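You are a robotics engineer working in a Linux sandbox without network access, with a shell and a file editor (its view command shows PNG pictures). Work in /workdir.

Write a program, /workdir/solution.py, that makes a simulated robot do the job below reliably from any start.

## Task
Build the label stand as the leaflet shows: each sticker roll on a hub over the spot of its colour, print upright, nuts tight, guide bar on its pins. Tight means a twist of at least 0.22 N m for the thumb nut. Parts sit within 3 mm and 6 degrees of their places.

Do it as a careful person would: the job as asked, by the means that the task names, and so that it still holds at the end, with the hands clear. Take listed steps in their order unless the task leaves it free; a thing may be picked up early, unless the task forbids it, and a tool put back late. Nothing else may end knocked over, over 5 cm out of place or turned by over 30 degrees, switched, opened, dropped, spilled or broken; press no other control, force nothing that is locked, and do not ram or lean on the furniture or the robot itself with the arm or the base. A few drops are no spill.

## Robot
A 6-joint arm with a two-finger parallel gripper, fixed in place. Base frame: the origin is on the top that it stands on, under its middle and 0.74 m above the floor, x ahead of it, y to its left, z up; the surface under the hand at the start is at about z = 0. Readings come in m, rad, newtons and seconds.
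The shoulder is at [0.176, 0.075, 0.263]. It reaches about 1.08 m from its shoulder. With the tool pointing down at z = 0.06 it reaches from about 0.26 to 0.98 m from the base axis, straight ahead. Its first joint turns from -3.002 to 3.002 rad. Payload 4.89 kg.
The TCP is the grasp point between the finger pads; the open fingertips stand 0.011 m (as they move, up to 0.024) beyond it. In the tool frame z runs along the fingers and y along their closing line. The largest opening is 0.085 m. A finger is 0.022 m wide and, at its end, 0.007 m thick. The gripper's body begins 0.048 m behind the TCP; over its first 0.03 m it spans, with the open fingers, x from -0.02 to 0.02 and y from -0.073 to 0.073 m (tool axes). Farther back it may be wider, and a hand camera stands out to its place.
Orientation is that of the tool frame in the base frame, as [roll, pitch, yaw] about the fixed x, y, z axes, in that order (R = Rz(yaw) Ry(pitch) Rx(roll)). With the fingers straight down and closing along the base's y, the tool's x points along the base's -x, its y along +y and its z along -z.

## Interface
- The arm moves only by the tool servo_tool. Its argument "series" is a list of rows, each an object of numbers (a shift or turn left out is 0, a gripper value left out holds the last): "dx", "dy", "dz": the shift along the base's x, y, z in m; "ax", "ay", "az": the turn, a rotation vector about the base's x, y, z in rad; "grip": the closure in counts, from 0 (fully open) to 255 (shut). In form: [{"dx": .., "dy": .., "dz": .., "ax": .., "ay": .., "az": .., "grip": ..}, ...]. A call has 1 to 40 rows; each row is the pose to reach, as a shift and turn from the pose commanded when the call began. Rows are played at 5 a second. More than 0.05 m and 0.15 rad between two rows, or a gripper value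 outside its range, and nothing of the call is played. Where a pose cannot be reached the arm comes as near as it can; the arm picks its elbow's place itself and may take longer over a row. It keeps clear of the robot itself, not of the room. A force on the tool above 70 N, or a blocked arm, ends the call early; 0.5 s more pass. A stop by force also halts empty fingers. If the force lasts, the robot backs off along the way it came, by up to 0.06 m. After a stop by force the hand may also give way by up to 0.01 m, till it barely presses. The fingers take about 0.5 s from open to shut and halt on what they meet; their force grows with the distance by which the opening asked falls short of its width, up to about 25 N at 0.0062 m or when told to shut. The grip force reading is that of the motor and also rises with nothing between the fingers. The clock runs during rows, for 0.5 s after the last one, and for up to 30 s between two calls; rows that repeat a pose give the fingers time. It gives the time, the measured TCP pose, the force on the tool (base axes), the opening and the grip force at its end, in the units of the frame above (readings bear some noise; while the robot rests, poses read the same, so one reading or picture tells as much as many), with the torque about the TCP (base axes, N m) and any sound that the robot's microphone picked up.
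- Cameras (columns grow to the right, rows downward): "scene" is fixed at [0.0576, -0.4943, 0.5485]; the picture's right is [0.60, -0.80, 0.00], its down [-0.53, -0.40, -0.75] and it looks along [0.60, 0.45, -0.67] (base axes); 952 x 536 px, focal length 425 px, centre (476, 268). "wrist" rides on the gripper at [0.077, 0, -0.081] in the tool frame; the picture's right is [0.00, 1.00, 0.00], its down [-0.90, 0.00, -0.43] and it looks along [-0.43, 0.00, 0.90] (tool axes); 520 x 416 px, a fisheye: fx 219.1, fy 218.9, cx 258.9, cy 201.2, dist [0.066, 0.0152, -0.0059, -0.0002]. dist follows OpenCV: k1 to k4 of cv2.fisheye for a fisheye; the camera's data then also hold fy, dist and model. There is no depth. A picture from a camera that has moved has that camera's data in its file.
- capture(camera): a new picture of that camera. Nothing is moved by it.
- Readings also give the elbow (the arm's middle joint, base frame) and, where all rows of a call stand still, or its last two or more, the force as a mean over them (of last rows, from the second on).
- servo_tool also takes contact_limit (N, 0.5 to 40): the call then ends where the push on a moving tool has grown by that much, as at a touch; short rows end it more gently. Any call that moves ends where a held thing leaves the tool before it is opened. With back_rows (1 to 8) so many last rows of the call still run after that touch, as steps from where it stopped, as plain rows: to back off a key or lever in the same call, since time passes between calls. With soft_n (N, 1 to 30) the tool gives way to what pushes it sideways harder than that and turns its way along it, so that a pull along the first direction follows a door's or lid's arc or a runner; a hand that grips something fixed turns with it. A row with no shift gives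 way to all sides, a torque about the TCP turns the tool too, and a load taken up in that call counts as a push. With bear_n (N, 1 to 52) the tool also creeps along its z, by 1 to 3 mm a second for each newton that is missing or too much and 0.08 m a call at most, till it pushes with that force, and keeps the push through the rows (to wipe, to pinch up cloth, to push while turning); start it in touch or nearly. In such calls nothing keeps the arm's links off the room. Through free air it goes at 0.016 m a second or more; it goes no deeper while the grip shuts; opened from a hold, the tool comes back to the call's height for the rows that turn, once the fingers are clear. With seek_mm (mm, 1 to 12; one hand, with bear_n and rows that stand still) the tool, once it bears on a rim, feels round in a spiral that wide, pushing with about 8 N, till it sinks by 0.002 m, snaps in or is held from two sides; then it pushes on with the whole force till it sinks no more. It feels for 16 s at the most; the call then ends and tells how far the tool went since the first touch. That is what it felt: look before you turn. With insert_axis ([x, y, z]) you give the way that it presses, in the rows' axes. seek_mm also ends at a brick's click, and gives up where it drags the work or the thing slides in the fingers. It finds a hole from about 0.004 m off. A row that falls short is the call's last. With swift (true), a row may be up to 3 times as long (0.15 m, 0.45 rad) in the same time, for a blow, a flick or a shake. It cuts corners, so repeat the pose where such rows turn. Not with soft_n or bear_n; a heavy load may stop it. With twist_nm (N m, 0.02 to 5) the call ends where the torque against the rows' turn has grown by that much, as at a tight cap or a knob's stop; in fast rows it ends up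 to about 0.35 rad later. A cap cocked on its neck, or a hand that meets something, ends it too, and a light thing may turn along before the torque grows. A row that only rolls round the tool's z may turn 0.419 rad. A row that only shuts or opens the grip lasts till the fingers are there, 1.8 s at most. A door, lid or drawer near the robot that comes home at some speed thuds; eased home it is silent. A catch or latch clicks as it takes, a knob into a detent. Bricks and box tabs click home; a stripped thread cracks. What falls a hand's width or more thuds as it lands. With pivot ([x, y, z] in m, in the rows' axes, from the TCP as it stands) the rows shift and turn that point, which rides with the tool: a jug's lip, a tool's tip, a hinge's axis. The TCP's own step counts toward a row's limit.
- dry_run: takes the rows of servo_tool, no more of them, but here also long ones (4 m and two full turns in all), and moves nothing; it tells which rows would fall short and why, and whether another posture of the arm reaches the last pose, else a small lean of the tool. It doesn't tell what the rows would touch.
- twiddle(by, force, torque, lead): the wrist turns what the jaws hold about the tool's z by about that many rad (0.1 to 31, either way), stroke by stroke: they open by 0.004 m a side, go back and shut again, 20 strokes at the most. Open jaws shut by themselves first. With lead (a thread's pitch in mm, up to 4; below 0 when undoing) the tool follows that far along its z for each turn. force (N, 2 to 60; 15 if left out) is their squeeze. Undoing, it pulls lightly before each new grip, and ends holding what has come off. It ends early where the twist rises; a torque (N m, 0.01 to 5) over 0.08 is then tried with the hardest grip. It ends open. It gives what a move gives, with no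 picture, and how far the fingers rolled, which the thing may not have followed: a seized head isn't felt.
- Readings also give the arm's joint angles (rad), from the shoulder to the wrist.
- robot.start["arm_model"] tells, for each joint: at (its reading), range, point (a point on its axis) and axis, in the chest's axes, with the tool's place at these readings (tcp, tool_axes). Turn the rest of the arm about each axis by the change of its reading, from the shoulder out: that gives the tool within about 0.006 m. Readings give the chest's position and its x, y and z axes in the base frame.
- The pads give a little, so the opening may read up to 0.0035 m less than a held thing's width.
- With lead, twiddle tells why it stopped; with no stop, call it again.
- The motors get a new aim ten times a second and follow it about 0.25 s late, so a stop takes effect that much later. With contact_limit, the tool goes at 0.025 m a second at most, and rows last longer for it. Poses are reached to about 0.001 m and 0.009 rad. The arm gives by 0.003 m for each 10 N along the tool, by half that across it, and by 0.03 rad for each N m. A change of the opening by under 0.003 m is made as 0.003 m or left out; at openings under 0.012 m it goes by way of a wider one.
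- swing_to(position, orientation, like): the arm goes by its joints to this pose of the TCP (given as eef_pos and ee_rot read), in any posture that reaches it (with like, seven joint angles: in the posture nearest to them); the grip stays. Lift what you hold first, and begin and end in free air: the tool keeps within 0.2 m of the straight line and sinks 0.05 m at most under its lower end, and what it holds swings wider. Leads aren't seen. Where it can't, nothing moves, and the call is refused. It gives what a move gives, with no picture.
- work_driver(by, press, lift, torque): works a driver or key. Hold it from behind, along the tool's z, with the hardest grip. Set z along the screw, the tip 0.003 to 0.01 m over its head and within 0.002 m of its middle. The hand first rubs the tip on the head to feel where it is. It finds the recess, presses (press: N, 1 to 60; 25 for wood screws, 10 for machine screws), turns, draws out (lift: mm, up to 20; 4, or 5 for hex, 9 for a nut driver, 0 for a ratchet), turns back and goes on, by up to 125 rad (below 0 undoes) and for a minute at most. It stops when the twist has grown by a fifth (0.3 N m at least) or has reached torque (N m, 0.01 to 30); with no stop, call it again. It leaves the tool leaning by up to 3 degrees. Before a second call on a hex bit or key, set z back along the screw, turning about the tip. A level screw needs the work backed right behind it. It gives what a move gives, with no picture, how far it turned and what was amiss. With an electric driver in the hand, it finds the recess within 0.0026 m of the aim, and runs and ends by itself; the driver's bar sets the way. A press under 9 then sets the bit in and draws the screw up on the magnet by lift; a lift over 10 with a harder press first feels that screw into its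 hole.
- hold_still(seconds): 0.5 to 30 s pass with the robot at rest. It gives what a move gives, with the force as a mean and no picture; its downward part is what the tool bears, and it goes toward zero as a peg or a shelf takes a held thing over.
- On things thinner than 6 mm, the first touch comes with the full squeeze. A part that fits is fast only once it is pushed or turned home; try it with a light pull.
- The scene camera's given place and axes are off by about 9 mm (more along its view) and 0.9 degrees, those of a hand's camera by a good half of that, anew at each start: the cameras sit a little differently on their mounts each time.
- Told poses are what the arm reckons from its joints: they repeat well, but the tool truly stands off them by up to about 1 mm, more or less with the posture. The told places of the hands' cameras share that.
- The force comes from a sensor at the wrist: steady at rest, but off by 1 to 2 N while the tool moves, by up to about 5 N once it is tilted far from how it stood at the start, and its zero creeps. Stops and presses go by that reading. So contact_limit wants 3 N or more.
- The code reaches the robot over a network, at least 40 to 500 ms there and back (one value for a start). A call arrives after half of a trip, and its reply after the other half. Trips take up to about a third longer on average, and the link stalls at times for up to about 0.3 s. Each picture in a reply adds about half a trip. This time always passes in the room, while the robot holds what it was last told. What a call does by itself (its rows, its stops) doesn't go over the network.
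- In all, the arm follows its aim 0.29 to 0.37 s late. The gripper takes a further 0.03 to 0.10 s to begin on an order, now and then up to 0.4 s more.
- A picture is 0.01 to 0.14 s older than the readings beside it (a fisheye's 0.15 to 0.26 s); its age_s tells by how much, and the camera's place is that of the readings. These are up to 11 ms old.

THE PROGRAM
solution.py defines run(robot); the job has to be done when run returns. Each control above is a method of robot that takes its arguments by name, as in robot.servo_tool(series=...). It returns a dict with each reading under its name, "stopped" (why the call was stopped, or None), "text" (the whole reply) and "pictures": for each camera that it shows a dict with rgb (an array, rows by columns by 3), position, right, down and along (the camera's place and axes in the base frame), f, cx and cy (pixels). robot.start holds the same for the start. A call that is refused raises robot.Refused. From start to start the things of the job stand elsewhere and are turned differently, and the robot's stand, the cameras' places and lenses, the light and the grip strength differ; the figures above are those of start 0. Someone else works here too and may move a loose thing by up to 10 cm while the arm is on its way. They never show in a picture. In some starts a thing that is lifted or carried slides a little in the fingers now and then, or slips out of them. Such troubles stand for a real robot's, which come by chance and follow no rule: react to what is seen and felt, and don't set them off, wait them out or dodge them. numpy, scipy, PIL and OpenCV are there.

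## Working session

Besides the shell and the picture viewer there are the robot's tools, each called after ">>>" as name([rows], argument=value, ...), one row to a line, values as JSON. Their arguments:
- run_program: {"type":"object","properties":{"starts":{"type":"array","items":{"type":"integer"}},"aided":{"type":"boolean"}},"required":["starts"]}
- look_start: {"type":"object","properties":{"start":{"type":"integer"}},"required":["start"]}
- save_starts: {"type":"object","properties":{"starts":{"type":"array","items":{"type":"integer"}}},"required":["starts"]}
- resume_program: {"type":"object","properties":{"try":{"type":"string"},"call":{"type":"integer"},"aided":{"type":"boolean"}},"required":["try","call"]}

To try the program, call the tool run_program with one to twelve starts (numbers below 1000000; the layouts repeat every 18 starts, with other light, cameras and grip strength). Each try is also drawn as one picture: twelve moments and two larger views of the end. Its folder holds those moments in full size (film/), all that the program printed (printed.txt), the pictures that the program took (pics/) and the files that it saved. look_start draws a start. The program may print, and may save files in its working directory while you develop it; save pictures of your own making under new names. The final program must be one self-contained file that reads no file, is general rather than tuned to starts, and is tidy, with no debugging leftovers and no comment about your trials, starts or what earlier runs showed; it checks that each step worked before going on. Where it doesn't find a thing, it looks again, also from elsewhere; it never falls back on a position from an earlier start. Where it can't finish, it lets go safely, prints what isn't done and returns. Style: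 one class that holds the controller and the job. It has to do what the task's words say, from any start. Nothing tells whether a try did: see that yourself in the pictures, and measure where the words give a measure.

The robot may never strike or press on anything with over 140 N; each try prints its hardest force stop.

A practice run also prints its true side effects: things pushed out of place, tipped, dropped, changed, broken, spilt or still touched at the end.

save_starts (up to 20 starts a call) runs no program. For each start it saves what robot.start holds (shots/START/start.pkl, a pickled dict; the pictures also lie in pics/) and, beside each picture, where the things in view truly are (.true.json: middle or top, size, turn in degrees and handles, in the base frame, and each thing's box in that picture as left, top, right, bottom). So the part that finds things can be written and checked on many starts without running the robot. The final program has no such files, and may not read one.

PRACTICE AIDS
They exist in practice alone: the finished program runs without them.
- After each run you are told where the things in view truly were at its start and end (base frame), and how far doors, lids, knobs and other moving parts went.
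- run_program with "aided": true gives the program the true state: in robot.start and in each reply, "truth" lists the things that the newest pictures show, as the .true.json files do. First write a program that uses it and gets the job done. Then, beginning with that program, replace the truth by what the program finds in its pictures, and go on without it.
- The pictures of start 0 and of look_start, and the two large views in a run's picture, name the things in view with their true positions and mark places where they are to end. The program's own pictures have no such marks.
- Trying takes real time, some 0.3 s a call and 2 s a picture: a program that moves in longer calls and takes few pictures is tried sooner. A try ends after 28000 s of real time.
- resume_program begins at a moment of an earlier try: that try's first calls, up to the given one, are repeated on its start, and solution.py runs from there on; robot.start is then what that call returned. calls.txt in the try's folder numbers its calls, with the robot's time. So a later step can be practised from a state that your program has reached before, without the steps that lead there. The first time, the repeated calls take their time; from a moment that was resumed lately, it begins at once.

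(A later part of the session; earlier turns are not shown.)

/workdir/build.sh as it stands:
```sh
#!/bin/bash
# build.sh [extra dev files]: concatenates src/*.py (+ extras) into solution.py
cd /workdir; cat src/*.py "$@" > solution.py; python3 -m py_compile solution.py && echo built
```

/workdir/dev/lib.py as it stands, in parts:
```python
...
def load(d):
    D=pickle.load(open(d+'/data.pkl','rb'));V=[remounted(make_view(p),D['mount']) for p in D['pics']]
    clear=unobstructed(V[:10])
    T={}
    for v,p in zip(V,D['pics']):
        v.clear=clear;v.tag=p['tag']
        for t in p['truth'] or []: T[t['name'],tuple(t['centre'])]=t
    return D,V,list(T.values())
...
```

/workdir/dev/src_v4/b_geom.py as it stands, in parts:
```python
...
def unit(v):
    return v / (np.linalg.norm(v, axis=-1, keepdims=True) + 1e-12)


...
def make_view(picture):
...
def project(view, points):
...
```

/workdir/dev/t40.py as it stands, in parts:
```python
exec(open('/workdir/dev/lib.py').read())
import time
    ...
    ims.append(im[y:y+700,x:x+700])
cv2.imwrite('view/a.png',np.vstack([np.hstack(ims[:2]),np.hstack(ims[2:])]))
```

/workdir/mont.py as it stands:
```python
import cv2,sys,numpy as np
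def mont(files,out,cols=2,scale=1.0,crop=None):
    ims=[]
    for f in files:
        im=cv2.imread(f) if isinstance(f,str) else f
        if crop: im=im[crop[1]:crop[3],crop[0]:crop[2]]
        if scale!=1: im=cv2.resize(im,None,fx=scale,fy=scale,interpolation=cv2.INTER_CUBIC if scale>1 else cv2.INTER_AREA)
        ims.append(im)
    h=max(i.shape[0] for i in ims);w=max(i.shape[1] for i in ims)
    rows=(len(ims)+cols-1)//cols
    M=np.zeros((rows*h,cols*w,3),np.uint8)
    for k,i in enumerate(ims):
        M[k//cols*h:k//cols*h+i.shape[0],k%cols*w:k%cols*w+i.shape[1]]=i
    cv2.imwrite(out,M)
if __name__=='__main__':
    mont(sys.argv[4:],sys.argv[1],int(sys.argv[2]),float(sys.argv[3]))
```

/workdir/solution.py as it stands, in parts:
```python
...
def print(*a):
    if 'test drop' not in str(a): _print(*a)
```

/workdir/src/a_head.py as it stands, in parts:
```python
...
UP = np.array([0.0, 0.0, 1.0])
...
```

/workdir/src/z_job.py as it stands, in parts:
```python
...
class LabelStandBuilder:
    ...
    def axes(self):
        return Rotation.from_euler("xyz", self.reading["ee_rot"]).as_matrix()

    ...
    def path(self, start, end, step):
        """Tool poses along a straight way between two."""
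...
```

```bash
cd /workdir && python3 - <<'EOF'
import glob,re,numpy as np
R=[]
for f in sorted(glob.glob('runs/0[23]*/log.txt')):
    L=open(f).read().split('\n');prev=None;pend=False;tw=[]
    for l in L:
        m=re.match(r'= follow_stand True \[(.*)\] (\S+)',l)
        if 'twidd' in l: tw.append(l)
        if l.startswith('> tighten'): pend=True;tw=[]
        if m:
            cur=np.r_[[float(x) for x in m.group(1).split()][:2],float(m.group(2))]
            if pend and prev is not None and tw: R.append((abs(cur[2]-prev[2]),np.hypot(*(cur-prev)[:2]),f,len(tw),tw[-1][-110:]))
            prev=cur;pend=False
R.sort(reverse=True)
print(len(R),np.percentile([r[0] for r in R],[50,90,99]).round(2))
for r in R[:6]: print(round(r[0],2),round(r[1],1),*r[2:])
EOF
./build.sh && wc -l solution.py && (python3 -m pyflakes solution.py 2>&1 | head); python3 - <<'EOF'
import ast,re,collections
s=open('/workdir/solution.py').read();t=ast.parse(s)
words=collections.Counter(re.findall(r'[A-Za-z_]\w*',s))
names=[n.name for n in ast.walk(t) if isinstance(n,(ast.FunctionDef,ast.ClassDef))]
names+=[x.id for n in t.body if isinstance(n,ast.Assign) for tg in n.targets for x in ast.walk(tg) if isinstance(x,ast.Name)]
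names+=[a.asname or a.name for n in t.body if isinstance(n,(ast.Import,ast.ImportFrom)) for a in n.names]
print('unused:',[n for n in names if words[n]<2])
EOF
grep -n "open(\|truth\|pickle\|print(\|sleep" solution.py; grep -n "#" solution.py | grep -v "# ---" | cut -c1-170
```

```text
144 [0.21 0.77 1.39]
2.5 5.1 runs/035_start203/log.txt 3 1, -0.6] op 0.0567 the twist at the wrist rose to the torque asked for {'fingers rolled': 2.269, 'strokes': 3}
1.42 3.1 runs/031_start244/log.txt 3 4, -0.1] op 0.0548 the twist at the wrist rose to the torque asked for {'fingers rolled': 2.251, 'strokes': 3}
1.34 2.7 runs/034_start224/log.txt 3 6, -0.5] op 0.0544 the twist at the wrist rose to the torque asked for {'fingers rolled': 2.199, 'strokes': 3}
1.31 3.1 runs/034_start214/log.txt 3 .1, -0.5] op 0.056 the twist at the wrist rose to the torque asked for {'fingers rolled': 3.578, 'strokes': 4}
1.24 3.0 runs/031_start209/log.txt 3 4, -0.8] op 0.0547 the twist at the wrist rose to the torque asked for {'fingers rolled': 2.199, 'strokes': 3}
0.99 2.2 runs/030_start266/log.txt 3 9, -0.1] op 0.0549 the twist at the wrist rose to the torque asked for {'fingers rolled': 2.269, 'strokes': 3}
built
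1514 solution.py
python3.13: No module named pyflakes
unused: ['run', '__init__']
1482:            print(f"While setting a part down, {trouble}.")
1503:                print(f"Step for the {steps[0][0].name}: {trouble}.")
1509:            print(f"While drawing the hand back, {trouble}.")
1510:        print("Not done: " + ", ".join(kind.name for kind, _ in steps) if steps else "The label stand is built.")
14:# The stand's frame lies on the table under the middle stud: x along the studs, y towards the pins.
27:# A part's frame lies in the middle of its underside. Round parts are stacks of (radius, bottom, top).
28:# The fingertips reach down to tips, or stop up to slack short of that.
29:# On the stand the bore meets its peg at entry, and the part rests at rest.
49:ROOM_BEHIND = 0.2    # the hand goes no farther behind the stand, where the leaflet and the wall are
663:        # A bar that shows no dark bores lies on its side, unless it is high enough to have the pins in them.
667:        if kind is NUT:     # half of a tipped nut's rims are dark on dark, so its brass counts as well
791:        self.loose = []     # parts on the table, in the robot's frame
792:        self.fitted = {}    # parts on the stand, in the stand's frame
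793:        self.held = None    # the part in the fingers, in the tool's frame
794:        self.left_at = self.position    # where the hand last had to do with a part
1342:        # The linkage would meet the middle nut, so the bar slides the last of its way by itself.
1400:            if not self.follow_stand(view) and kind is not BAR:     # a bar that lies askew hides the stand's edges
```

>>> run_program(starts=[1000,1001,1002,1003,1004,1005,1006,1007,1008,1009,1010,1011])

```text
start 1000: the program ran to its end; ended at 1137 s after 408 calls; force stops 0; side effects: none; picture: runs/037_start1000/film.png
truly, at the start (base frame, m): roll hub middle [0.606, 0.008, 0.023], turned 153.0 degrees; sticker roll middle [0.389, -0.163, 0.02], turned 5.0 degrees; roll hub middle [0.816, -0.09, 0.023], turned 77.0 degrees; sticker roll middle [0.322, -0.371, 0.02], turned 85.0 degrees; roll hub middle [0.764, -0.272, 0.023], turned -142.0 degrees; sticker roll middle [0.338, -0.063, 0.02], turned -150.0 degrees; guide bar middle [0.834, -0.289, 0.009], turned 91.0 degrees; thumb nut middle [0.65, -0.119, 0.009], turned 159.0 degrees; thumb nut middle [0.464, -0.097, 0.009], turned -139.0 degrees; thumb nut middle [0.597, -0.338, 0.009], turned 74.0 degrees; leaflet middle [0.58, -0.514, 0.133], turned -180.0 degrees; battery pack middle [0.235, -0.325, 0.011], turned 176.0 degrees; battery pack middle [0.15, -0.325, 0.011], turned 179.0 degrees; handheld scanner middle [0.245, -0.185, 0.011], turned -179.0 degrees; label stand base middle [0.58, -0.22, 0.037], turned -180.0 degrees
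truly, at the end (base frame, m): roll hub middle [0.664, -0.233, 0.036], turned 149.0 degrees; sticker roll middle [0.664, -0.233, 0.037], turned 79.0 degrees; roll hub middle [0.578, -0.232, 0.036], turned 68.0 degrees; sticker roll middle [0.579, -0.232, 0.037], turned -5.0 degrees; roll hub middle [0.494, -0.232, 0.036], turned -143.0 degrees; sticker roll middle [0.495, -0.232, 0.037], turned -121.0 degrees; guide bar middle [0.58, -0.178, 0.036], turned -1.0 degrees; thumb nut middle [0.579, -0.232, 0.068], turned 145.0 degrees; thumb nut middle [0.494, -0.231, 0.068], turned -158.0 degrees; thumb nut middle [0.664, -0.233, 0.068], turned 61.0 degrees; label stand base middle [0.579, -0.218, 0.037], turned 179.0 degrees; leaflet middle [0.58, -0.514, 0.133], turned -180.0 degrees
Step for the hub: the hub slipped out of the fingers.
The label stand is built.

start 1001: the program ran to its end; ended at 1049 s after 371 calls; force stops 0; side effects: none; picture: runs/037_start1001/film.png
truly, at the start (base frame, m): roll hub middle [0.492, -0.692, 0.023], turned -105.0 degrees; sticker roll middle [0.468, -0.472, 0.02], turned -102.0 degrees; roll hub middle [0.357, -0.887, 0.023], turned 133.0 degrees; sticker roll middle [0.08, -0.565, 0.02], turned -172.0 degrees; roll hub middle [0.535, -0.601, 0.023], turned 29.0 degrees; sticker roll middle [0.17, -0.453, 0.02], turned -50.0 degrees; guide bar middle [0.228, -0.745, 0.009], turned -36.0 degrees; thumb nut middle [0.435, -0.869, 0.009], turned 138.0 degrees; thumb nut middle [0.271, -0.363, 0.009], turned 7.0 degrees; thumb nut middle [0.182, -0.346, 0.009], turned 156.0 degrees; battery pack middle [-0.028, -0.431, 0.011], turned 131.0 degrees; leaflet middle [0.068, -0.8, 0.133], turned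 134.0 degrees; battery pack middle [-0.088, -0.371, 0.011], turned 134.0 degrees; handheld scanner middle [0.078, -0.339, 0.011], turned 136.0 degrees; handheld scanner middle [0.018, -0.279, 0.011], turned 137.0 degrees
truly, at the end (base frame, m): roll hub middle [0.281, -0.609, 0.036], turned -105.0 degrees; sticker roll middle [0.339, -0.669, 0.037], turned -117.0 degrees; roll hub middle [0.34, -0.67, 0.036], turned 60.0 degrees; sticker roll middle [0.28, -0.609, 0.037], turned 142.0 degrees; roll hub middle [0.22, -0.548, 0.036], turned 28.0 degrees; sticker roll middle [0.22, -0.548, 0.037], turned -65.0 degrees; guide bar middle [0.319, -0.571, 0.036], turned -45.0 degrees; thumb nut middle [0.34, -0.67, 0.068], turned 132.0 degrees; thumb nut middle [0.28, -0.609, 0.068], turned -11.0 degrees; thumb nut middle [0.221, -0.549, 0.068], turned 134.0 degrees; label stand base middle [0.29, -0.599, 0.037], turned 135.0 degrees; leaflet middle [0.068, -0.8, 0.133], turned 134.0 degrees
The label stand is built.

start 1002: the program ran to its end; ended at 1004 s after 354 calls; force stops 0; side effects: none; picture: runs/037_start1002/film.png
truly, at the start (base frame, m): roll hub middle [0.836, -0.101, 0.023], turned -92.0 degrees; sticker roll middle [0.717, -0.075, 0.02], turned 72.0 degrees; roll hub middle [0.925, -0.129, 0.023], turned -55.0 degrees; sticker roll middle [0.527, -0.382, 0.02], turned -89.0 degrees; roll hub middle [1.031, -0.214, 0.023], turned -84.0 degrees; sticker roll middle [0.625, -0.383, 0.02], turned 117.0 degrees; guide bar middle [0.82, -0.395, 0.009], turned 176.0 degrees; thumb nut middle [0.707, -0.148, 0.009], turned -94.0 degrees; thumb nut middle [0.541, -0.304, 0.009], turned 28.0 degrees; thumb nut middle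 [0.515, -0.118, 0.009], turned 163.0 degrees; handheld scanner middle [0.445, -0.235, 0.011], turned -179.0 degrees; handheld scanner middle [0.36, -0.235, 0.011], turned -178.0 degrees; battery pack middle [0.435, -0.375, 0.011], turned 176.0 degrees; battery pack middle [0.35, -0.375, 0.011], turned 179.0 degrees; scanner dock middle [0.1, -0.23, 0.025], turned -180.0 degrees; label stand base middle [0.78, -0.27, 0.037], turned -180.0 degrees
truly, at the end (base frame, m): roll hub middle [0.694, -0.283, 0.036], turned -93.0 degrees; sticker roll middle [0.864, -0.284, 0.037], turned 116.0 degrees; roll hub middle [0.779, -0.283, 0.036], turned -55.0 degrees; sticker roll middle [0.779, -0.283, 0.037], turned -104.0 degrees; roll hub middle [0.864, -0.284, 0.036], turned -114.0 degrees; sticker roll middle [0.694, -0.283, 0.037], turned 132.0 degrees; guide bar middle [0.779, -0.229, 0.036], turned 179.0 degrees; thumb nut middle [0.864, -0.284, 0.068], turned -110.0 degrees; thumb nut middle [0.779, -0.283, 0.068], turned 4.0 degrees; thumb nut middle [0.694, -0.282, 0.068], turned 147.0 degrees; label stand base middle [0.779, -0.269, 0.037], turned 180.0 degrees; leaflet middle [0.739, -0.556, 0.133], turned 178.0 degrees
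The label stand is built.

start 1003: the program ran to its end; ended at 955 s after 350 calls; force stops 0; side effects: none; picture: runs/037_start1003/film.png
truly, at the start (base frame, m): roll hub middle [0.885, -0.309, 0.023], turned 18.0 degrees; sticker roll middle [0.714, -0.143, 0.02], turned -118.0 degrees; roll hub middle [0.812, -0.074, 0.023], turned -5.0 degrees; sticker roll middle [0.422, -0.193, 0.02], turned 88.0 degrees; roll hub middle [0.999, -0.207, 0.023], turned -36.0 degrees; sticker roll middle [0.493, -0.476, 0.02], turned -159.0 degrees; guide bar middle [0.644, -0.381, 0.009], turned -10.0 degrees; thumb nut middle [0.584, -0.125, 0.009], turned -172.0 degrees; thumb nut middle [0.824, -0.385, 0.009], turned 101.0 degrees; thumb nut middle [0.863, -0.186, 0.009], turned -16.0 degrees; battery pack middle [0.335, -0.375, 0.011], turned 176.0 degrees; battery pack middle [0.25, -0.375, 0.011], turned 179.0 degrees; handheld scanner middle [0.345, -0.235, 0.011], turned -179.0 degrees; handheld scanner middle [0.26, -0.235, 0.011], turned -178.0 degrees; scanner dock middle [0.0, -0.23, 0.025], turned -180.0 degrees; label stand base middle [0.68, -0.27, 0.037], turned -180.0 degrees
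truly, at the end (base frame, m): roll hub middle [0.679, -0.283, 0.036], turned 18.0 degrees; sticker roll middle [0.764, -0.284, 0.037], turned -44.0 degrees; roll hub middle [0.595, -0.282, 0.036], turned -6.0 degrees; sticker roll middle [0.68, -0.283, 0.037], turned 85.0 degrees; roll hub middle [0.764, -0.283, 0.036], turned -67.0 degrees; sticker roll middle [0.594, -0.281, 0.037], turned -160.0 degrees; guide bar middle [0.679, -0.228, 0.036], turned -1.0 degrees; thumb nut middle [0.594, -0.281, 0.068], turned 168.0 degrees; thumb nut middle [0.764, -0.283, 0.068], turned 84.0 degrees; thumb nut middle [0.679, -0.282, 0.068], turned -37.0 degrees; label stand base middle [0.679, -0.268, 0.037], turned 179.0 degrees; leaflet middle [0.77, -0.563, 0.133], turned 178.0 degrees
The label stand is built.

start 1004: the program ran to its end; ended at 3186 s after 943 calls; force stops 0; side effects: none; picture: runs/037_start1004/film.png
truly, at the start (base frame, m): roll hub middle [0.784, -0.221, 0.023], turned -91.0 degrees; sticker roll middle [0.312, -0.123, 0.02], turned -167.0 degrees; roll hub middle [0.638, -0.045, 0.023], turned 45.0 degrees; sticker roll middle [0.263, -0.326, 0.02], turned 55.0 degrees; roll hub middle [0.81, -0.331, 0.023], turned 49.0 degrees; sticker roll middle [0.392, 0.021, 0.02], turned -173.0 degrees; guide bar middle [0.539, -0.344, 0.009], turned 21.0 degrees; thumb nut middle [0.556, -0.078, 0.009], turned 67.0 degrees; thumb nut middle [0.388, -0.069, 0.009], turned 151.0 degrees; thumb nut middle [0.272, -0.201, 0.009], turned 133.0 degrees
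truly, at the end (base frame, m): roll hub middle [0.607, -0.234, 0.036], turned 24.0 degrees; sticker roll middle [0.607, -0.235, 0.037], turned -168.0 degrees; roll hub middle [0.437, -0.233, 0.036], turned 44.0 degrees; sticker roll middle [0.523, -0.234, 0.037], turned 84.0 degrees; roll hub middle [0.522, -0.233, 0.036], turned 44.0 degrees; sticker roll middle [0.436, -0.233, 0.037], turned -154.0 degrees; guide bar middle [0.522, -0.179, 0.036], turned 0.0 degrees; thumb nut middle [0.522, -0.233, 0.068], turned 55.0 degrees; thumb nut middle [0.607, -0.234, 0.068], turned -30.0 degrees; thumb nut middle [0.437, -0.232, 0.068], turned 102.0 degrees; label stand base middle [0.522, -0.219, 0.037], turned 179.0 degrees; leaflet middle [0.533, -0.518, 0.133], turned 179.0 degrees
Step for the hub: the hub slipped out of the fingers.
Step for the hub: the hub is not seen in the fingers.
Step for the hub: no loose hub is to be seen.
Step for the hub: no loose hub is to be seen.
Step for the roll: the roll slipped out of the fingers.
Step for the nut: the nut doesn't sit in its place.
Step for the nut: the stand is not where it was.
Step for the nut: the nut slipped out of the fingers.
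Step for the nut: the stand is not where it was.
The label stand is built.

start 1005: the program ran to its end; ended at 1154 s after 442 calls; force stops 0; side effects: none; picture: runs/037_start1005/film.png
truly, at the start (base frame, m): roll hub middle [0.875, -0.245, 0.023], turned 71.0 degrees; sticker roll middle [0.57, -0.119, 0.02], turned -15.0 degrees; roll hub middle [0.77, -0.114, 0.023], turned -54.0 degrees; sticker roll middle [0.488, -0.381, 0.02], turned -45.0 degrees; roll hub middle [0.978, -0.312, 0.023], turned 83.0 degrees; sticker roll middle [0.473, -0.113, 0.02], turned -21.0 degrees; guide bar middle [0.672, -0.399, 0.009], turned 166.0 degrees; thumb nut middle [0.997, -0.205, 0.009], turned 80.0 degrees; thumb nut middle [0.65, -0.15, 0.009], turned -47.0 degrees; thumb nut middle [0.494, -0.272, 0.009], turned 49.0 degrees; handheld scanner middle [0.345, -0.235, 0.011], turned -179.0 degrees; handheld scanner middle [0.26, -0.235, 0.011], turned -178.0 degrees; battery pack middle [0.335, -0.375, 0.011], turned 176.0 degrees; battery pack middle [0.25, -0.375, 0.011], turned 179.0 degrees; label stand base middle [0.68, -0.27, 0.037], turned -180.0 degrees
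truly, at the end (base frame, m): sticker roll middle [0.764, -0.282, 0.037], turned 90.0 degrees; roll hub middle [0.594, -0.282, 0.036], turned -53.0 degrees; sticker roll middle [0.679, -0.281, 0.037], turned -75.0 degrees; roll hub middle [0.764, -0.283, 0.036], turned 53.0 degrees; sticker roll middle [0.595, -0.281, 0.037], turned -21.0 degrees; guide bar middle [0.679, -0.228, 0.036], turned 180.0 degrees; thumb nut middle [0.764, -0.283, 0.068], turned 66.0 degrees; thumb nut middle [0.679, -0.282, 0.068], turned -61.0 degrees; thumb nut middle [0.594, -0.282, 0.068], turned 31.0 degrees; label stand base middle [0.679, -0.268, 0.037], turned 180.0 degrees; leaflet middle [0.672, -0.565, 0.133], turned -178.0 degrees
Step for the guide bar: the guide bar slipped out of the fingers.
The label stand is built.

start 1006: the program ran to its end; ended at 1046 s after 408 calls; force stops 0; side effects: none; picture: runs/037_start1006/film.png
truly, at the start (base frame, m): roll hub middle [0.777, -0.101, 0.023], turned -174.0 degrees; sticker roll middle [0.454, -0.316, 0.02], turned -100.0 degrees; roll hub middle [0.905, -0.153, 0.023], turned -47.0 degrees; sticker roll middle [0.362, -0.366, 0.02], turned -3.0 degrees; roll hub middle [0.859, -0.29, 0.023], turned 120.0 degrees; sticker roll middle [0.45, -0.098, 0.02], turned -100.0 degrees; guide bar middle [0.651, -0.307, 0.009], turned 178.0 degrees; thumb nut middle [0.658, -0.041, 0.009], turned 81.0 degrees; thumb nut middle [0.372, -0.136, 0.009], turned 65.0 degrees; thumb nut middle [0.699, -0.103, 0.009], turned 159.0 degrees; handheld scanner middle [0.295, -0.185, 0.011], turned -179.0 degrees; handheld scanner middle [0.21, -0.185, 0.011], turned -178.0 degrees; label stand base middle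 [0.63, -0.22, 0.037], turned -180.0 degrees
truly, at the end (base frame, m): roll hub middle [0.544, -0.228, 0.036], turned -177.0 degrees; sticker roll middle [0.714, -0.232, 0.037], turned -161.0 degrees; roll hub middle [0.713, -0.233, 0.036], turned -46.0 degrees; sticker roll middle [0.629, -0.231, 0.037], turned 40.0 degrees; roll hub middle [0.628, -0.23, 0.036], turned 118.0 degrees; sticker roll middle [0.544, -0.228, 0.037], turned -31.0 degrees; guide bar middle [0.629, -0.177, 0.036], turned 178.0 degrees; thumb nut middle [0.628, -0.23, 0.068], turned 89.0 degrees; thumb nut middle [0.543, -0.228, 0.068], turned 48.0 degrees; thumb nut middle [0.713, -0.233, 0.068], turned 142.0 degrees; label stand base middle [0.629, -0.217, 0.037], turned 178.0 degrees; leaflet middle [0.65, -0.519, 0.133], turned -179.0 degrees
Step for the nut: the nut slipped out of the fingers.
The label stand is built.

start 1007: the program ran to its end; ended at 985 s after 360 calls; force stops 0; side effects: none; picture: runs/037_start1007/film.png
truly, at the start (base frame, m): roll hub middle [0.851, -0.172, 0.023], turned 74.0 degrees; sticker roll middle [0.377, -0.27, 0.02], turned 164.0 degrees; roll hub middle [0.743, 0.019, 0.023], turned -70.0 degrees; sticker roll middle [0.417, -0.166, 0.02], turned 28.0 degrees; roll hub middle [0.884, -0.299, 0.023], turned -50.0 degrees; sticker roll middle [0.549, -0.088, 0.02], turned 9.0 degrees; guide bar middle [0.561, -0.372, 0.009], turned 179.0 degrees; thumb nut middle [0.736, -0.323, 0.009], turned -50.0 degrees; thumb nut middle [0.698, -0.092, 0.009], turned 79.0 degrees; thumb nut middle [0.558, 0.019, 0.009], turned -180.0 degrees; battery pack middle [0.285, -0.325, 0.011], turned 176.0 degrees; battery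 pack middle [0.2, -0.325, 0.011], turned 179.0 degrees; leaflet middle [0.63, -0.514, 0.133], turned -180.0 degrees; handheld scanner middle [0.295, -0.185, 0.011], turned -179.0 degrees; handheld scanner middle [0.21, -0.185, 0.011], turned -178.0 degrees; leaflet middle [-0.05, -0.514, 0.133], turned -180.0 degrees
truly, at the end (base frame, m): roll hub middle [0.628, -0.233, 0.036], turned 74.0 degrees; sticker roll middle [0.714, -0.233, 0.037], turned 178.0 degrees; roll hub middle [0.544, -0.232, 0.036], turned -71.0 degrees; sticker roll middle [0.628, -0.232, 0.037], turned 42.0 degrees; roll hub middle [0.714, -0.233, 0.036], turned -51.0 degrees; sticker roll middle [0.545, -0.232, 0.037], turned 39.0 degrees; guide bar middle [0.63, -0.179, 0.036], turned 180.0 degrees; thumb nut middle [0.714, -0.233, 0.068], turned -66.0 degrees; thumb nut middle [0.629, -0.232, 0.068], turned 63.0 degrees; thumb nut middle [0.544, -0.232, 0.068], turned 171.0 degrees; label stand base middle [0.629, -0.218, 0.037], turned 179.0 degrees; leaflet middle [0.63, -0.514, 0.133], turned -180.0 degrees
The label stand is built.

start 1008: the program ran to its end; ended at 1164 s after 353 calls; force stops 0; side effects: none; picture: runs/037_start1008/film.png
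truly, at the start (base frame, m): roll hub middle [1.02, -0.089, 0.023], turned 78.0 degrees; sticker roll middle [0.507, -0.223, 0.02], turned 74.0 degrees; roll hub middle [0.867, -0.065, 0.023], turned -44.0 degrees; sticker roll middle [0.485, -0.337, 0.02], turned 102.0 degrees; roll hub middle [0.937, -0.212, 0.023], turned 53.0 degrees; sticker roll middle [0.551, -0.004, 0.02], turned -45.0 degrees; guide bar middle [0.695, -0.356, 0.009], turned -11.0 degrees; thumb nut middle [0.766, -0.067, 0.009], turned -15.0 degrees; thumb nut middle [0.48, -0.148, 0.009], turned 74.0 degrees; thumb nut middle [0.729, 0.017, 0.009], turned 44.0 degrees; battery pack middle [0.3, -0.325, 0.011], turned 179.0 degrees; battery pack middle [0.385, -0.325, 0.011], turned 176.0 degrees; leaflet middle [0.05, -0.514, 0.133], turned -180.0 degrees; handheld scanner middle [0.31, -0.185, 0.011], turned -178.0 degrees; handheld scanner middle [0.395, -0.185, 0.011], turned -179.0 degrees; scanner dock middle [0.05, -0.18, 0.025], turned -180.0 degrees
truly, at the end (base frame, m): roll hub middle [0.813, -0.233, 0.036], turned 46.0 degrees; sticker roll middle [0.813, -0.234, 0.037], turned 74.0 degrees; roll hub middle [0.643, -0.231, 0.036], turned -46.0 degrees; sticker roll middle [0.729, -0.232, 0.037], turned -139.0 degrees; roll hub middle [0.728, -0.232, 0.036], turned 53.0 degrees; sticker roll middle [0.644, -0.23, 0.037], turned -32.0 degrees; guide bar middle [0.729, -0.178, 0.036], turned -1.0 degrees; thumb nut middle [0.813, -0.233, 0.068], turned -32.0 degrees; thumb nut middle [0.643, -0.23, 0.068], turned 44.0 degrees; thumb nut middle [0.728, -0.232, 0.068], turned 28.0 degrees; label stand base middle [0.728, -0.218, 0.037], turned 179.0 degrees; leaflet middle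 [0.72, -0.518, 0.133], turned -179.0 degrees
The label stand is built.

start 1009: the program ran to its end; ended at 966 s after 356 calls; force stops 0; side effects: none; picture: runs/037_start1009/film.png
truly, at the start (base frame, m): roll hub middle [0.975, -0.231, 0.023], turned -9.0 degrees; sticker roll middle [0.381, -0.226, 0.02], turned 162.0 degrees; roll hub middle [0.872, -0.308, 0.023], turned 147.0 degrees; sticker roll middle [0.397, -0.312, 0.02], turned -2.0 degrees; roll hub middle [0.67, -0.087, 0.023], turned -170.0 degrees; sticker roll middle [0.585, -0.059, 0.02], turned 19.0 degrees; guide bar middle [0.63, -0.321, 0.009], turned 1.0 degrees; thumb nut middle [0.869, -0.196, 0.009], turned 73.0 degrees; thumb nut middle [0.832, -0.123, 0.009], turned -17.0 degrees; thumb nut middle [0.501, -0.001, 0.009], turned 105.0 degrees; label stand base middle [0.63, -0.22, 0.037], turned -180.0 degrees
truly, at the end (base frame, m): roll hub middle [0.713, -0.233, 0.036], turned -10.0 degrees; sticker roll middle [0.714, -0.233, 0.037], turned -168.0 degrees; roll hub middle [0.628, -0.232, 0.036], turned 146.0 degrees; sticker roll middle [0.629, -0.232, 0.037], turned -48.0 degrees; roll hub middle [0.543, -0.231, 0.036], turned -171.0 degrees; sticker roll middle [0.544, -0.232, 0.037], turned -56.0 degrees; guide bar middle [0.629, -0.179, 0.036], turned -1.0 degrees; thumb nut middle [0.713, -0.233, 0.068], turned 52.0 degrees; thumb nut middle [0.628, -0.232, 0.068], turned -40.0 degrees; thumb nut middle [0.543, -0.231, 0.068], turned 82.0 degrees; label stand base middle [0.628, -0.218, 0.037], turned 179.0 degrees; leaflet middle [0.646, -0.498, 0.133], turned 176.0 degrees
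The label stand is built.

start 1010: the program ran to its end; ended at 970 s after 360 calls; force stops 0; side effects: none; picture: runs/037_start1010/film.png
truly, at the start (base frame, m): roll hub middle [0.961, -0.183, 0.023], turned -17.0 degrees; sticker roll middle [0.633, -0.163, 0.02], turned 178.0 degrees; roll hub middle [0.92, -0.42, 0.023], turned -21.0 degrees; sticker roll middle [0.432, -0.29, 0.02], turned 88.0 degrees; roll hub middle [0.83, -0.185, 0.023], turned 157.0 degrees; sticker roll middle [0.505, -0.136, 0.02], turned -7.0 degrees; guide bar middle [0.734, -0.363, 0.009], turned -2.0 degrees; thumb nut middle [0.518, -0.01, 0.009], turned 58.0 degrees; thumb nut middle [0.662, -0.038, 0.009], turned -32.0 degrees; thumb nut middle [0.748, -0.177, 0.009], turned -105.0 degrees; label stand base middle [0.63, -0.27, 0.037], turned -180.0 degrees; handheld scanner middle [0.295, -0.235, 0.011], turned -179.0 degrees
truly, at the end (base frame, m): roll hub middle [0.714, -0.283, 0.036], turned -19.0 degrees; sticker roll middle [0.714, -0.283, 0.037], turned 162.0 degrees; roll hub middle [0.629, -0.282, 0.036], turned -22.0 degrees; sticker roll middle [0.629, -0.282, 0.037], turned 87.0 degrees; roll hub middle [0.544, -0.282, 0.036], turned 157.0 degrees; sticker roll middle [0.545, -0.282, 0.037], turned 82.0 degrees; guide bar middle [0.63, -0.229, 0.036], turned -1.0 degrees; thumb nut middle [0.544, -0.282, 0.068], turned 43.0 degrees; thumb nut middle [0.629, -0.282, 0.068], turned -44.0 degrees; thumb nut middle [0.714, -0.283, 0.068], turned -122.0 degrees; label stand base middle [0.629, -0.268, 0.037], turned 180.0 degrees; leaflet middle [0.602, -0.537, 0.133], turned 171.0 degrees
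The label stand is built.

start 1011: the program ran to its end; ended at 1085 s after 377 calls; force stops 0; side effects: none; picture: runs/037_start1011/film.png
truly, at the start (base frame, m): roll hub middle [0.76, -0.148, 0.023], turned 37.0 degrees; sticker roll middle [0.586, -0.077, 0.02], turned 15.0 degrees; roll hub middle [0.962, -0.347, 0.023], turned -25.0 degrees; sticker roll middle [0.376, -0.359, 0.02], turned 87.0 degrees; roll hub middle [0.793, -0.03, 0.023], turned -29.0 degrees; sticker roll middle [0.5, -0.12, 0.02], turned 11.0 degrees; guide bar middle [0.674, -0.395, 0.009], turned -18.0 degrees; thumb nut middle [0.888, -0.218, 0.009], turned 24.0 degrees; thumb nut middle [0.709, -0.042, 0.009], turned 91.0 degrees; thumb nut middle [0.403, -0.119, 0.009], turned 111.0 degrees; label stand base middle [0.63, -0.27, 0.037], turned 180.0 degrees
truly, at the end (base frame, m): roll hub middle [0.545, -0.282, 0.036], turned 37.0 degrees; sticker roll middle [0.713, -0.283, 0.037], turned 15.0 degrees; roll hub middle [0.714, -0.283, 0.036], turned -27.0 degrees; sticker roll middle [0.628, -0.282, 0.037], turned 28.0 degrees; roll hub middle [0.629, -0.283, 0.036], turned -29.0 degrees; sticker roll middle [0.545, -0.282, 0.037], turned -34.0 degrees; guide bar middle [0.629, -0.228, 0.036], turned 180.0 degrees; thumb nut middle [0.714, -0.283, 0.068], turned 4.0 degrees; thumb nut middle [0.629, -0.283, 0.068], turned 75.0 degrees; thumb nut middle [0.544, -0.282, 0.068], turned 104.0 degrees; label stand base middle [0.629, -0.269, 0.037], turned 180.0 degrees; leaflet middle [0.583, -0.56, 0.133], turned -180.0 degrees
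The label stand is built.
```

```bash
cd /workdir && cp solution.py dev/solution_037.py && ls runs/037_start1004 && ls runs/037_start1004/pics | tail -8 && ls runs/037_start1004/pics | wc -l && tail -5 runs/037_start1004/calls.txt | cut -c1-200
```

```text
calls.txt
film
film.png
pics
printed.txt
solution.py
975_wrist.json
975_wrist.png
978_wrist.json
978_wrist.png
981_wrist.json
981_wrist.png
989_wrist.json
989_wrist.png
600
939 3177.8 s servo_tool
940 3181.0 s servo_tool
941 3182.6 s servo_tool
942 3184.3 s servo_tool
943 3186.4 s servo_tool
```

View /workdir/runs/037_start1004/film.png

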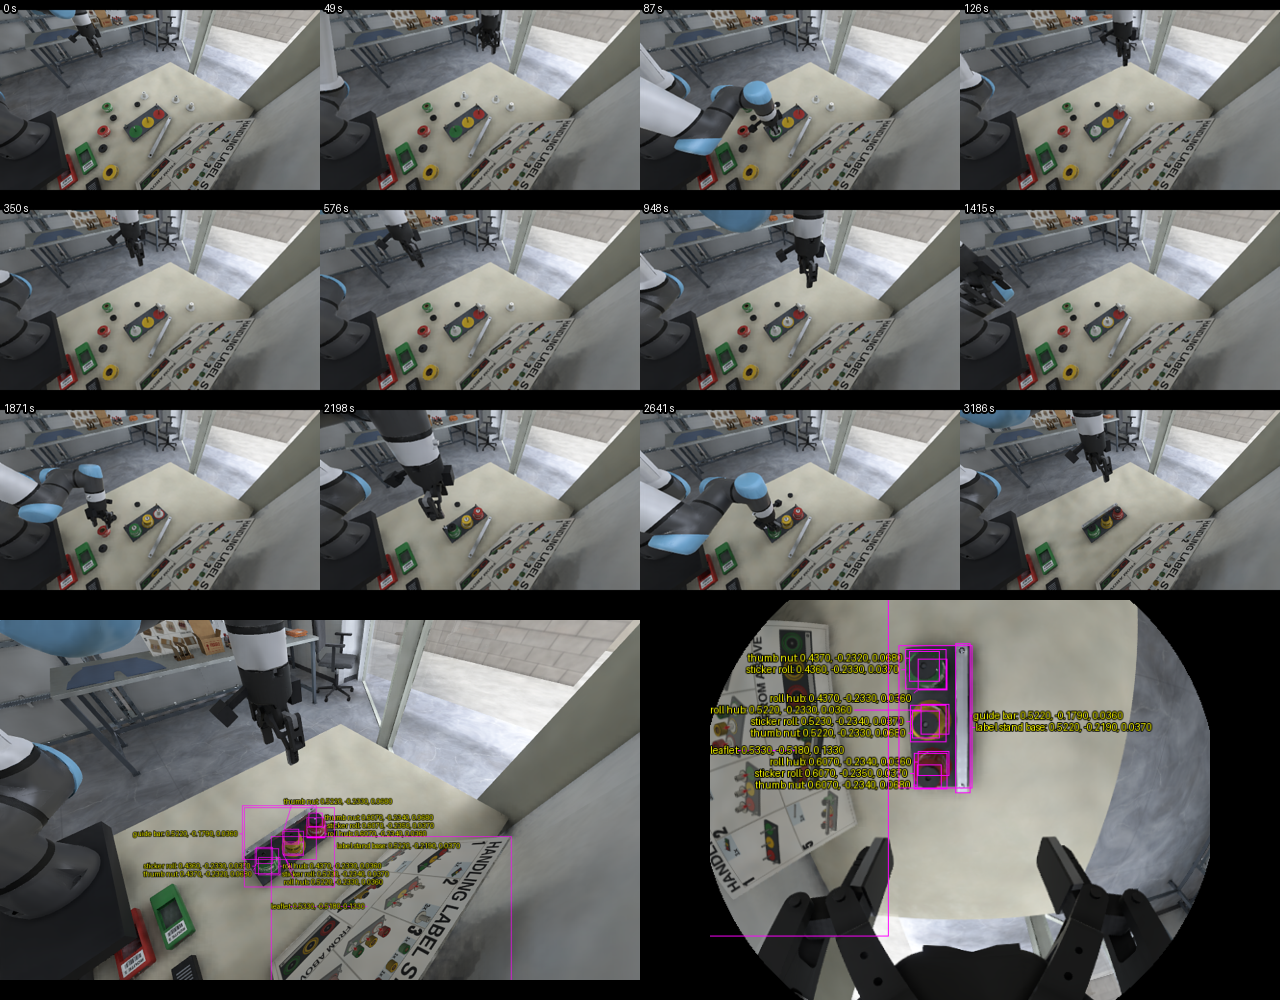

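```bash
cd /workdir && cat runs/037_start1004/pics/989_wrist.json | head -c 900; echo; ls runs/037_start1004/film; sed -n 1,80p src/b_geom.py
```

```text
{"position": [0.4465, -0.1777, 0.2164], "right": [0.006, 1.0, 0.0004], "down": [0.9038, -0.0056, 0.4278], "along": [0.4278, -0.0022, -0.9038], "f": 219.1, "cx": 258.9, "cy": 201.2, "fy": 218.9, "dist": [0.066, 0.0152, -0.0059, -0.0002], "model": "fisheye", "age_s": 0.221}
00_0s.png
01_49s.png
02_87s.png
03_126s.png
04_350s.png
05_576s.png
06_948s.png
07_1415s.png
08_1871s.png
09_2198s.png
10_2641s.png
11_3186s.png
# ---------------------------------------------------------------- geometry

def unit(v):
    return v / (np.linalg.norm(v, axis=-1, keepdims=True) + 1e-12)


def wrap(angle, period=2 * np.pi):
    return (angle + period / 2) % period - period / 2


def turn(vector):
    return Rotation.from_rotvec(vector).as_matrix()


def turn_between(start, end):
    return Rotation.from_matrix(end @ start.T).as_rotvec()


def tool_axes(yaw, tilt=0.0, lean=0.0):
    """The tool's axes; a positive tilt swings the camera up over the fingers."""
    return Rotation.from_euler("ZYX", [yaw, tilt, lean]).as_matrix() @ TOOL_DOWN


def tool_angles(axes):
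    return Rotation.from_matrix(axes @ TOOL_DOWN).as_euler("ZYX")


def placed(points, place):
    return np.asarray(points, float) @ turn(UP * place[3]).T + place[:3]


def unplaced(points, place):
    return (points - place[:3]) @ turn(UP * place[3])


def circle(radius, z, x=0.0, count=48):
    """An outline: pairs of close points, which give a point of an edge and its direction."""
    angle = np.linspace(0, 2 * np.pi, count, endpoint=False)[:, None] + [0.0, 0.01]
    return np.stack([x + radius * np.cos(angle), radius * np.sin(angle), np.full_like(angle, z)], -1)


def line(start, end, count=24):
    share = np.linspace(0.05, 0.95, count)[:, None, None] + np.array([[0.0], [0.005]])
    return np.array(start) + share * (np.array(end) - np.array(start))


def rectangle(half_length, back, front, heights, counts):
    corners = [(-half_length, back), (half_length, back), (half_length, front), (-half_length, front)]
    return np.concatenate([line([*corners[k], z], [*corners[(k + 1) % 4], z], counts[k % 2])
                           for k, z in enumerate(np.broadcast_to(heights, 4))])


# ---------------------------------------------------------------- pictures

def white_balanced(rgb):
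    """The picture without its colour cast: its lighter half, which is mostly table, gets the table's tint."""
    pixels = rgb[::4, ::4].reshape(-1, 3) + 1
    pixels = pixels[pixels.max(1) < 250]
    pixels = pixels[pixels.min(1) >= np.median(pixels.min(1))]
    gains = TABLE_TINT / np.median(pixels / pixels[:, 1:2], axis=0)
    return rgb * (gains / gains.min()).astype(np.float32)


def make_view(picture):
    rgb = white_balanced(np.asarray(picture["rgb"], np.float32))
    axes = Rotation.from_matrix(np.column_stack([picture[k] for k in ("right", "down", "along")])).as_matrix()
    return SimpleNamespace(
        rgb=rgb, smooth=cv2.GaussianBlur(rgb, (0, 0), 0.7), clear=np.ones(rgb.shape[:2], np.float32), blockers=[],
        position=np.array(picture["position"], float), axes=axes, centre=np.array([picture["cx"], picture["cy"]]),
        focal=np.array([picture["f"], picture.get("fy", picture["f"])]),
        fisheye=np.array(picture["dist"]) if picture.get("model") == "fisheye" else None)


def remounted(view, mount):
    """The view with its camera shifted and turned on its mount."""
    moved = {"position": view.position + view.axes @ mount[:3], "axes": view.axes @ turn(mount[3:])}
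    return SimpleNamespace(**{**vars(view), **moved})


def project(view, points):
```

```bash
cd /workdir && cat > dev/labels.py <<'EOF'
# usage: labels.py RUNPREFIX start:x,y,yawdeg ...   (middle stud; yaw = direction from green to red)
exec(open('/workdir/dev/lib.py').read())
rows=[]
for arg in sys.argv[2:]:
    s,r=arg.split(':');x,y,yaw=map(float,r.split(','));d=f'runs/{sys.argv[1]}_start{s}/pics'
    J=sorted(glob.glob(d+'/*_wrist.json'),key=lambda f:int(os.path.basename(f).split('_')[0]))[-30:]
    C=[json.load(open(f)) for f in J];tiles=[]
    u=np.array([np.cos(np.radians(yaw)),np.sin(np.radians(yaw)),0])
    for k in (-1,0,1):
        P=np.array([x,y,0.039])+k*0.085*u;best=(-9,0)
        for i,c in enumerate(C):
            v=make_view(dict(c,rgb=np.full((8,8,3),100.)));q=project(v,P);e=v.position-P;D=np.linalg.norm(e)
            ok=20<q[1]<235 and 70<q[0]<450 and e@v.axes[:,2]<0
            side=np.hypot(*e[:2])/D
            best=max(best,(ok*side/D*(0.4+min(0.6,abs(np.cross(u,unit(e*[1,1,0]))[2])))*(0.7 if i>=len(C)-5 else 1),i))
        i=best[1];rgb=cv2.imread(J[i][:-4]+'png')[...,::-1];v=make_view(dict(C[i],rgb=rgb));e=unit((v.position-P)*[1,1,0])
        right=np.cross(UP,e);a,b=np.meshgrid(np.linspace(-.033,.033,250),np.linspace(.034,-.026,230))
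        px=project(v,P+e*0.024+a[...,None]*right+b[...,None]*UP).astype(np.float32)
        im=cv2.remap(np.ascontiguousarray(rgb[...,::-1]),px[...,0],px[...,1],cv2.INTER_CUBIC)
        im=np.clip(255*(im/max(120,np.percentile(im,99.5)))**0.8,0,255).astype(np.uint8)
        cv2.putText(im,s,(3,16),0,0.55,(255,0,255),2);tiles.append(im)
    rows.append(np.hstack(tiles))
if len(rows)%2: rows.append(rows[0]*0)
cv2.imwrite('view/a.png',np.vstack([np.hstack(rows[i:i+2]) for i in range(0,len(rows),2)]))
EOF
python3 dev/labels.py 037 1000:.579,-.232,0 1001:.28,-.609,-45 1002:.779,-.283,0 1003:.679,-.283,0 1004:.522,-.233,0 1005:.679,-.282,0 1006:.628,-.23,-2 1007:.629,-.232,0 1008:.728,-.232,-1 1009:.628,-.232,-1 1010:.629,-.282,0 1011:.629,-.283,0
```

```text
(no output)
```

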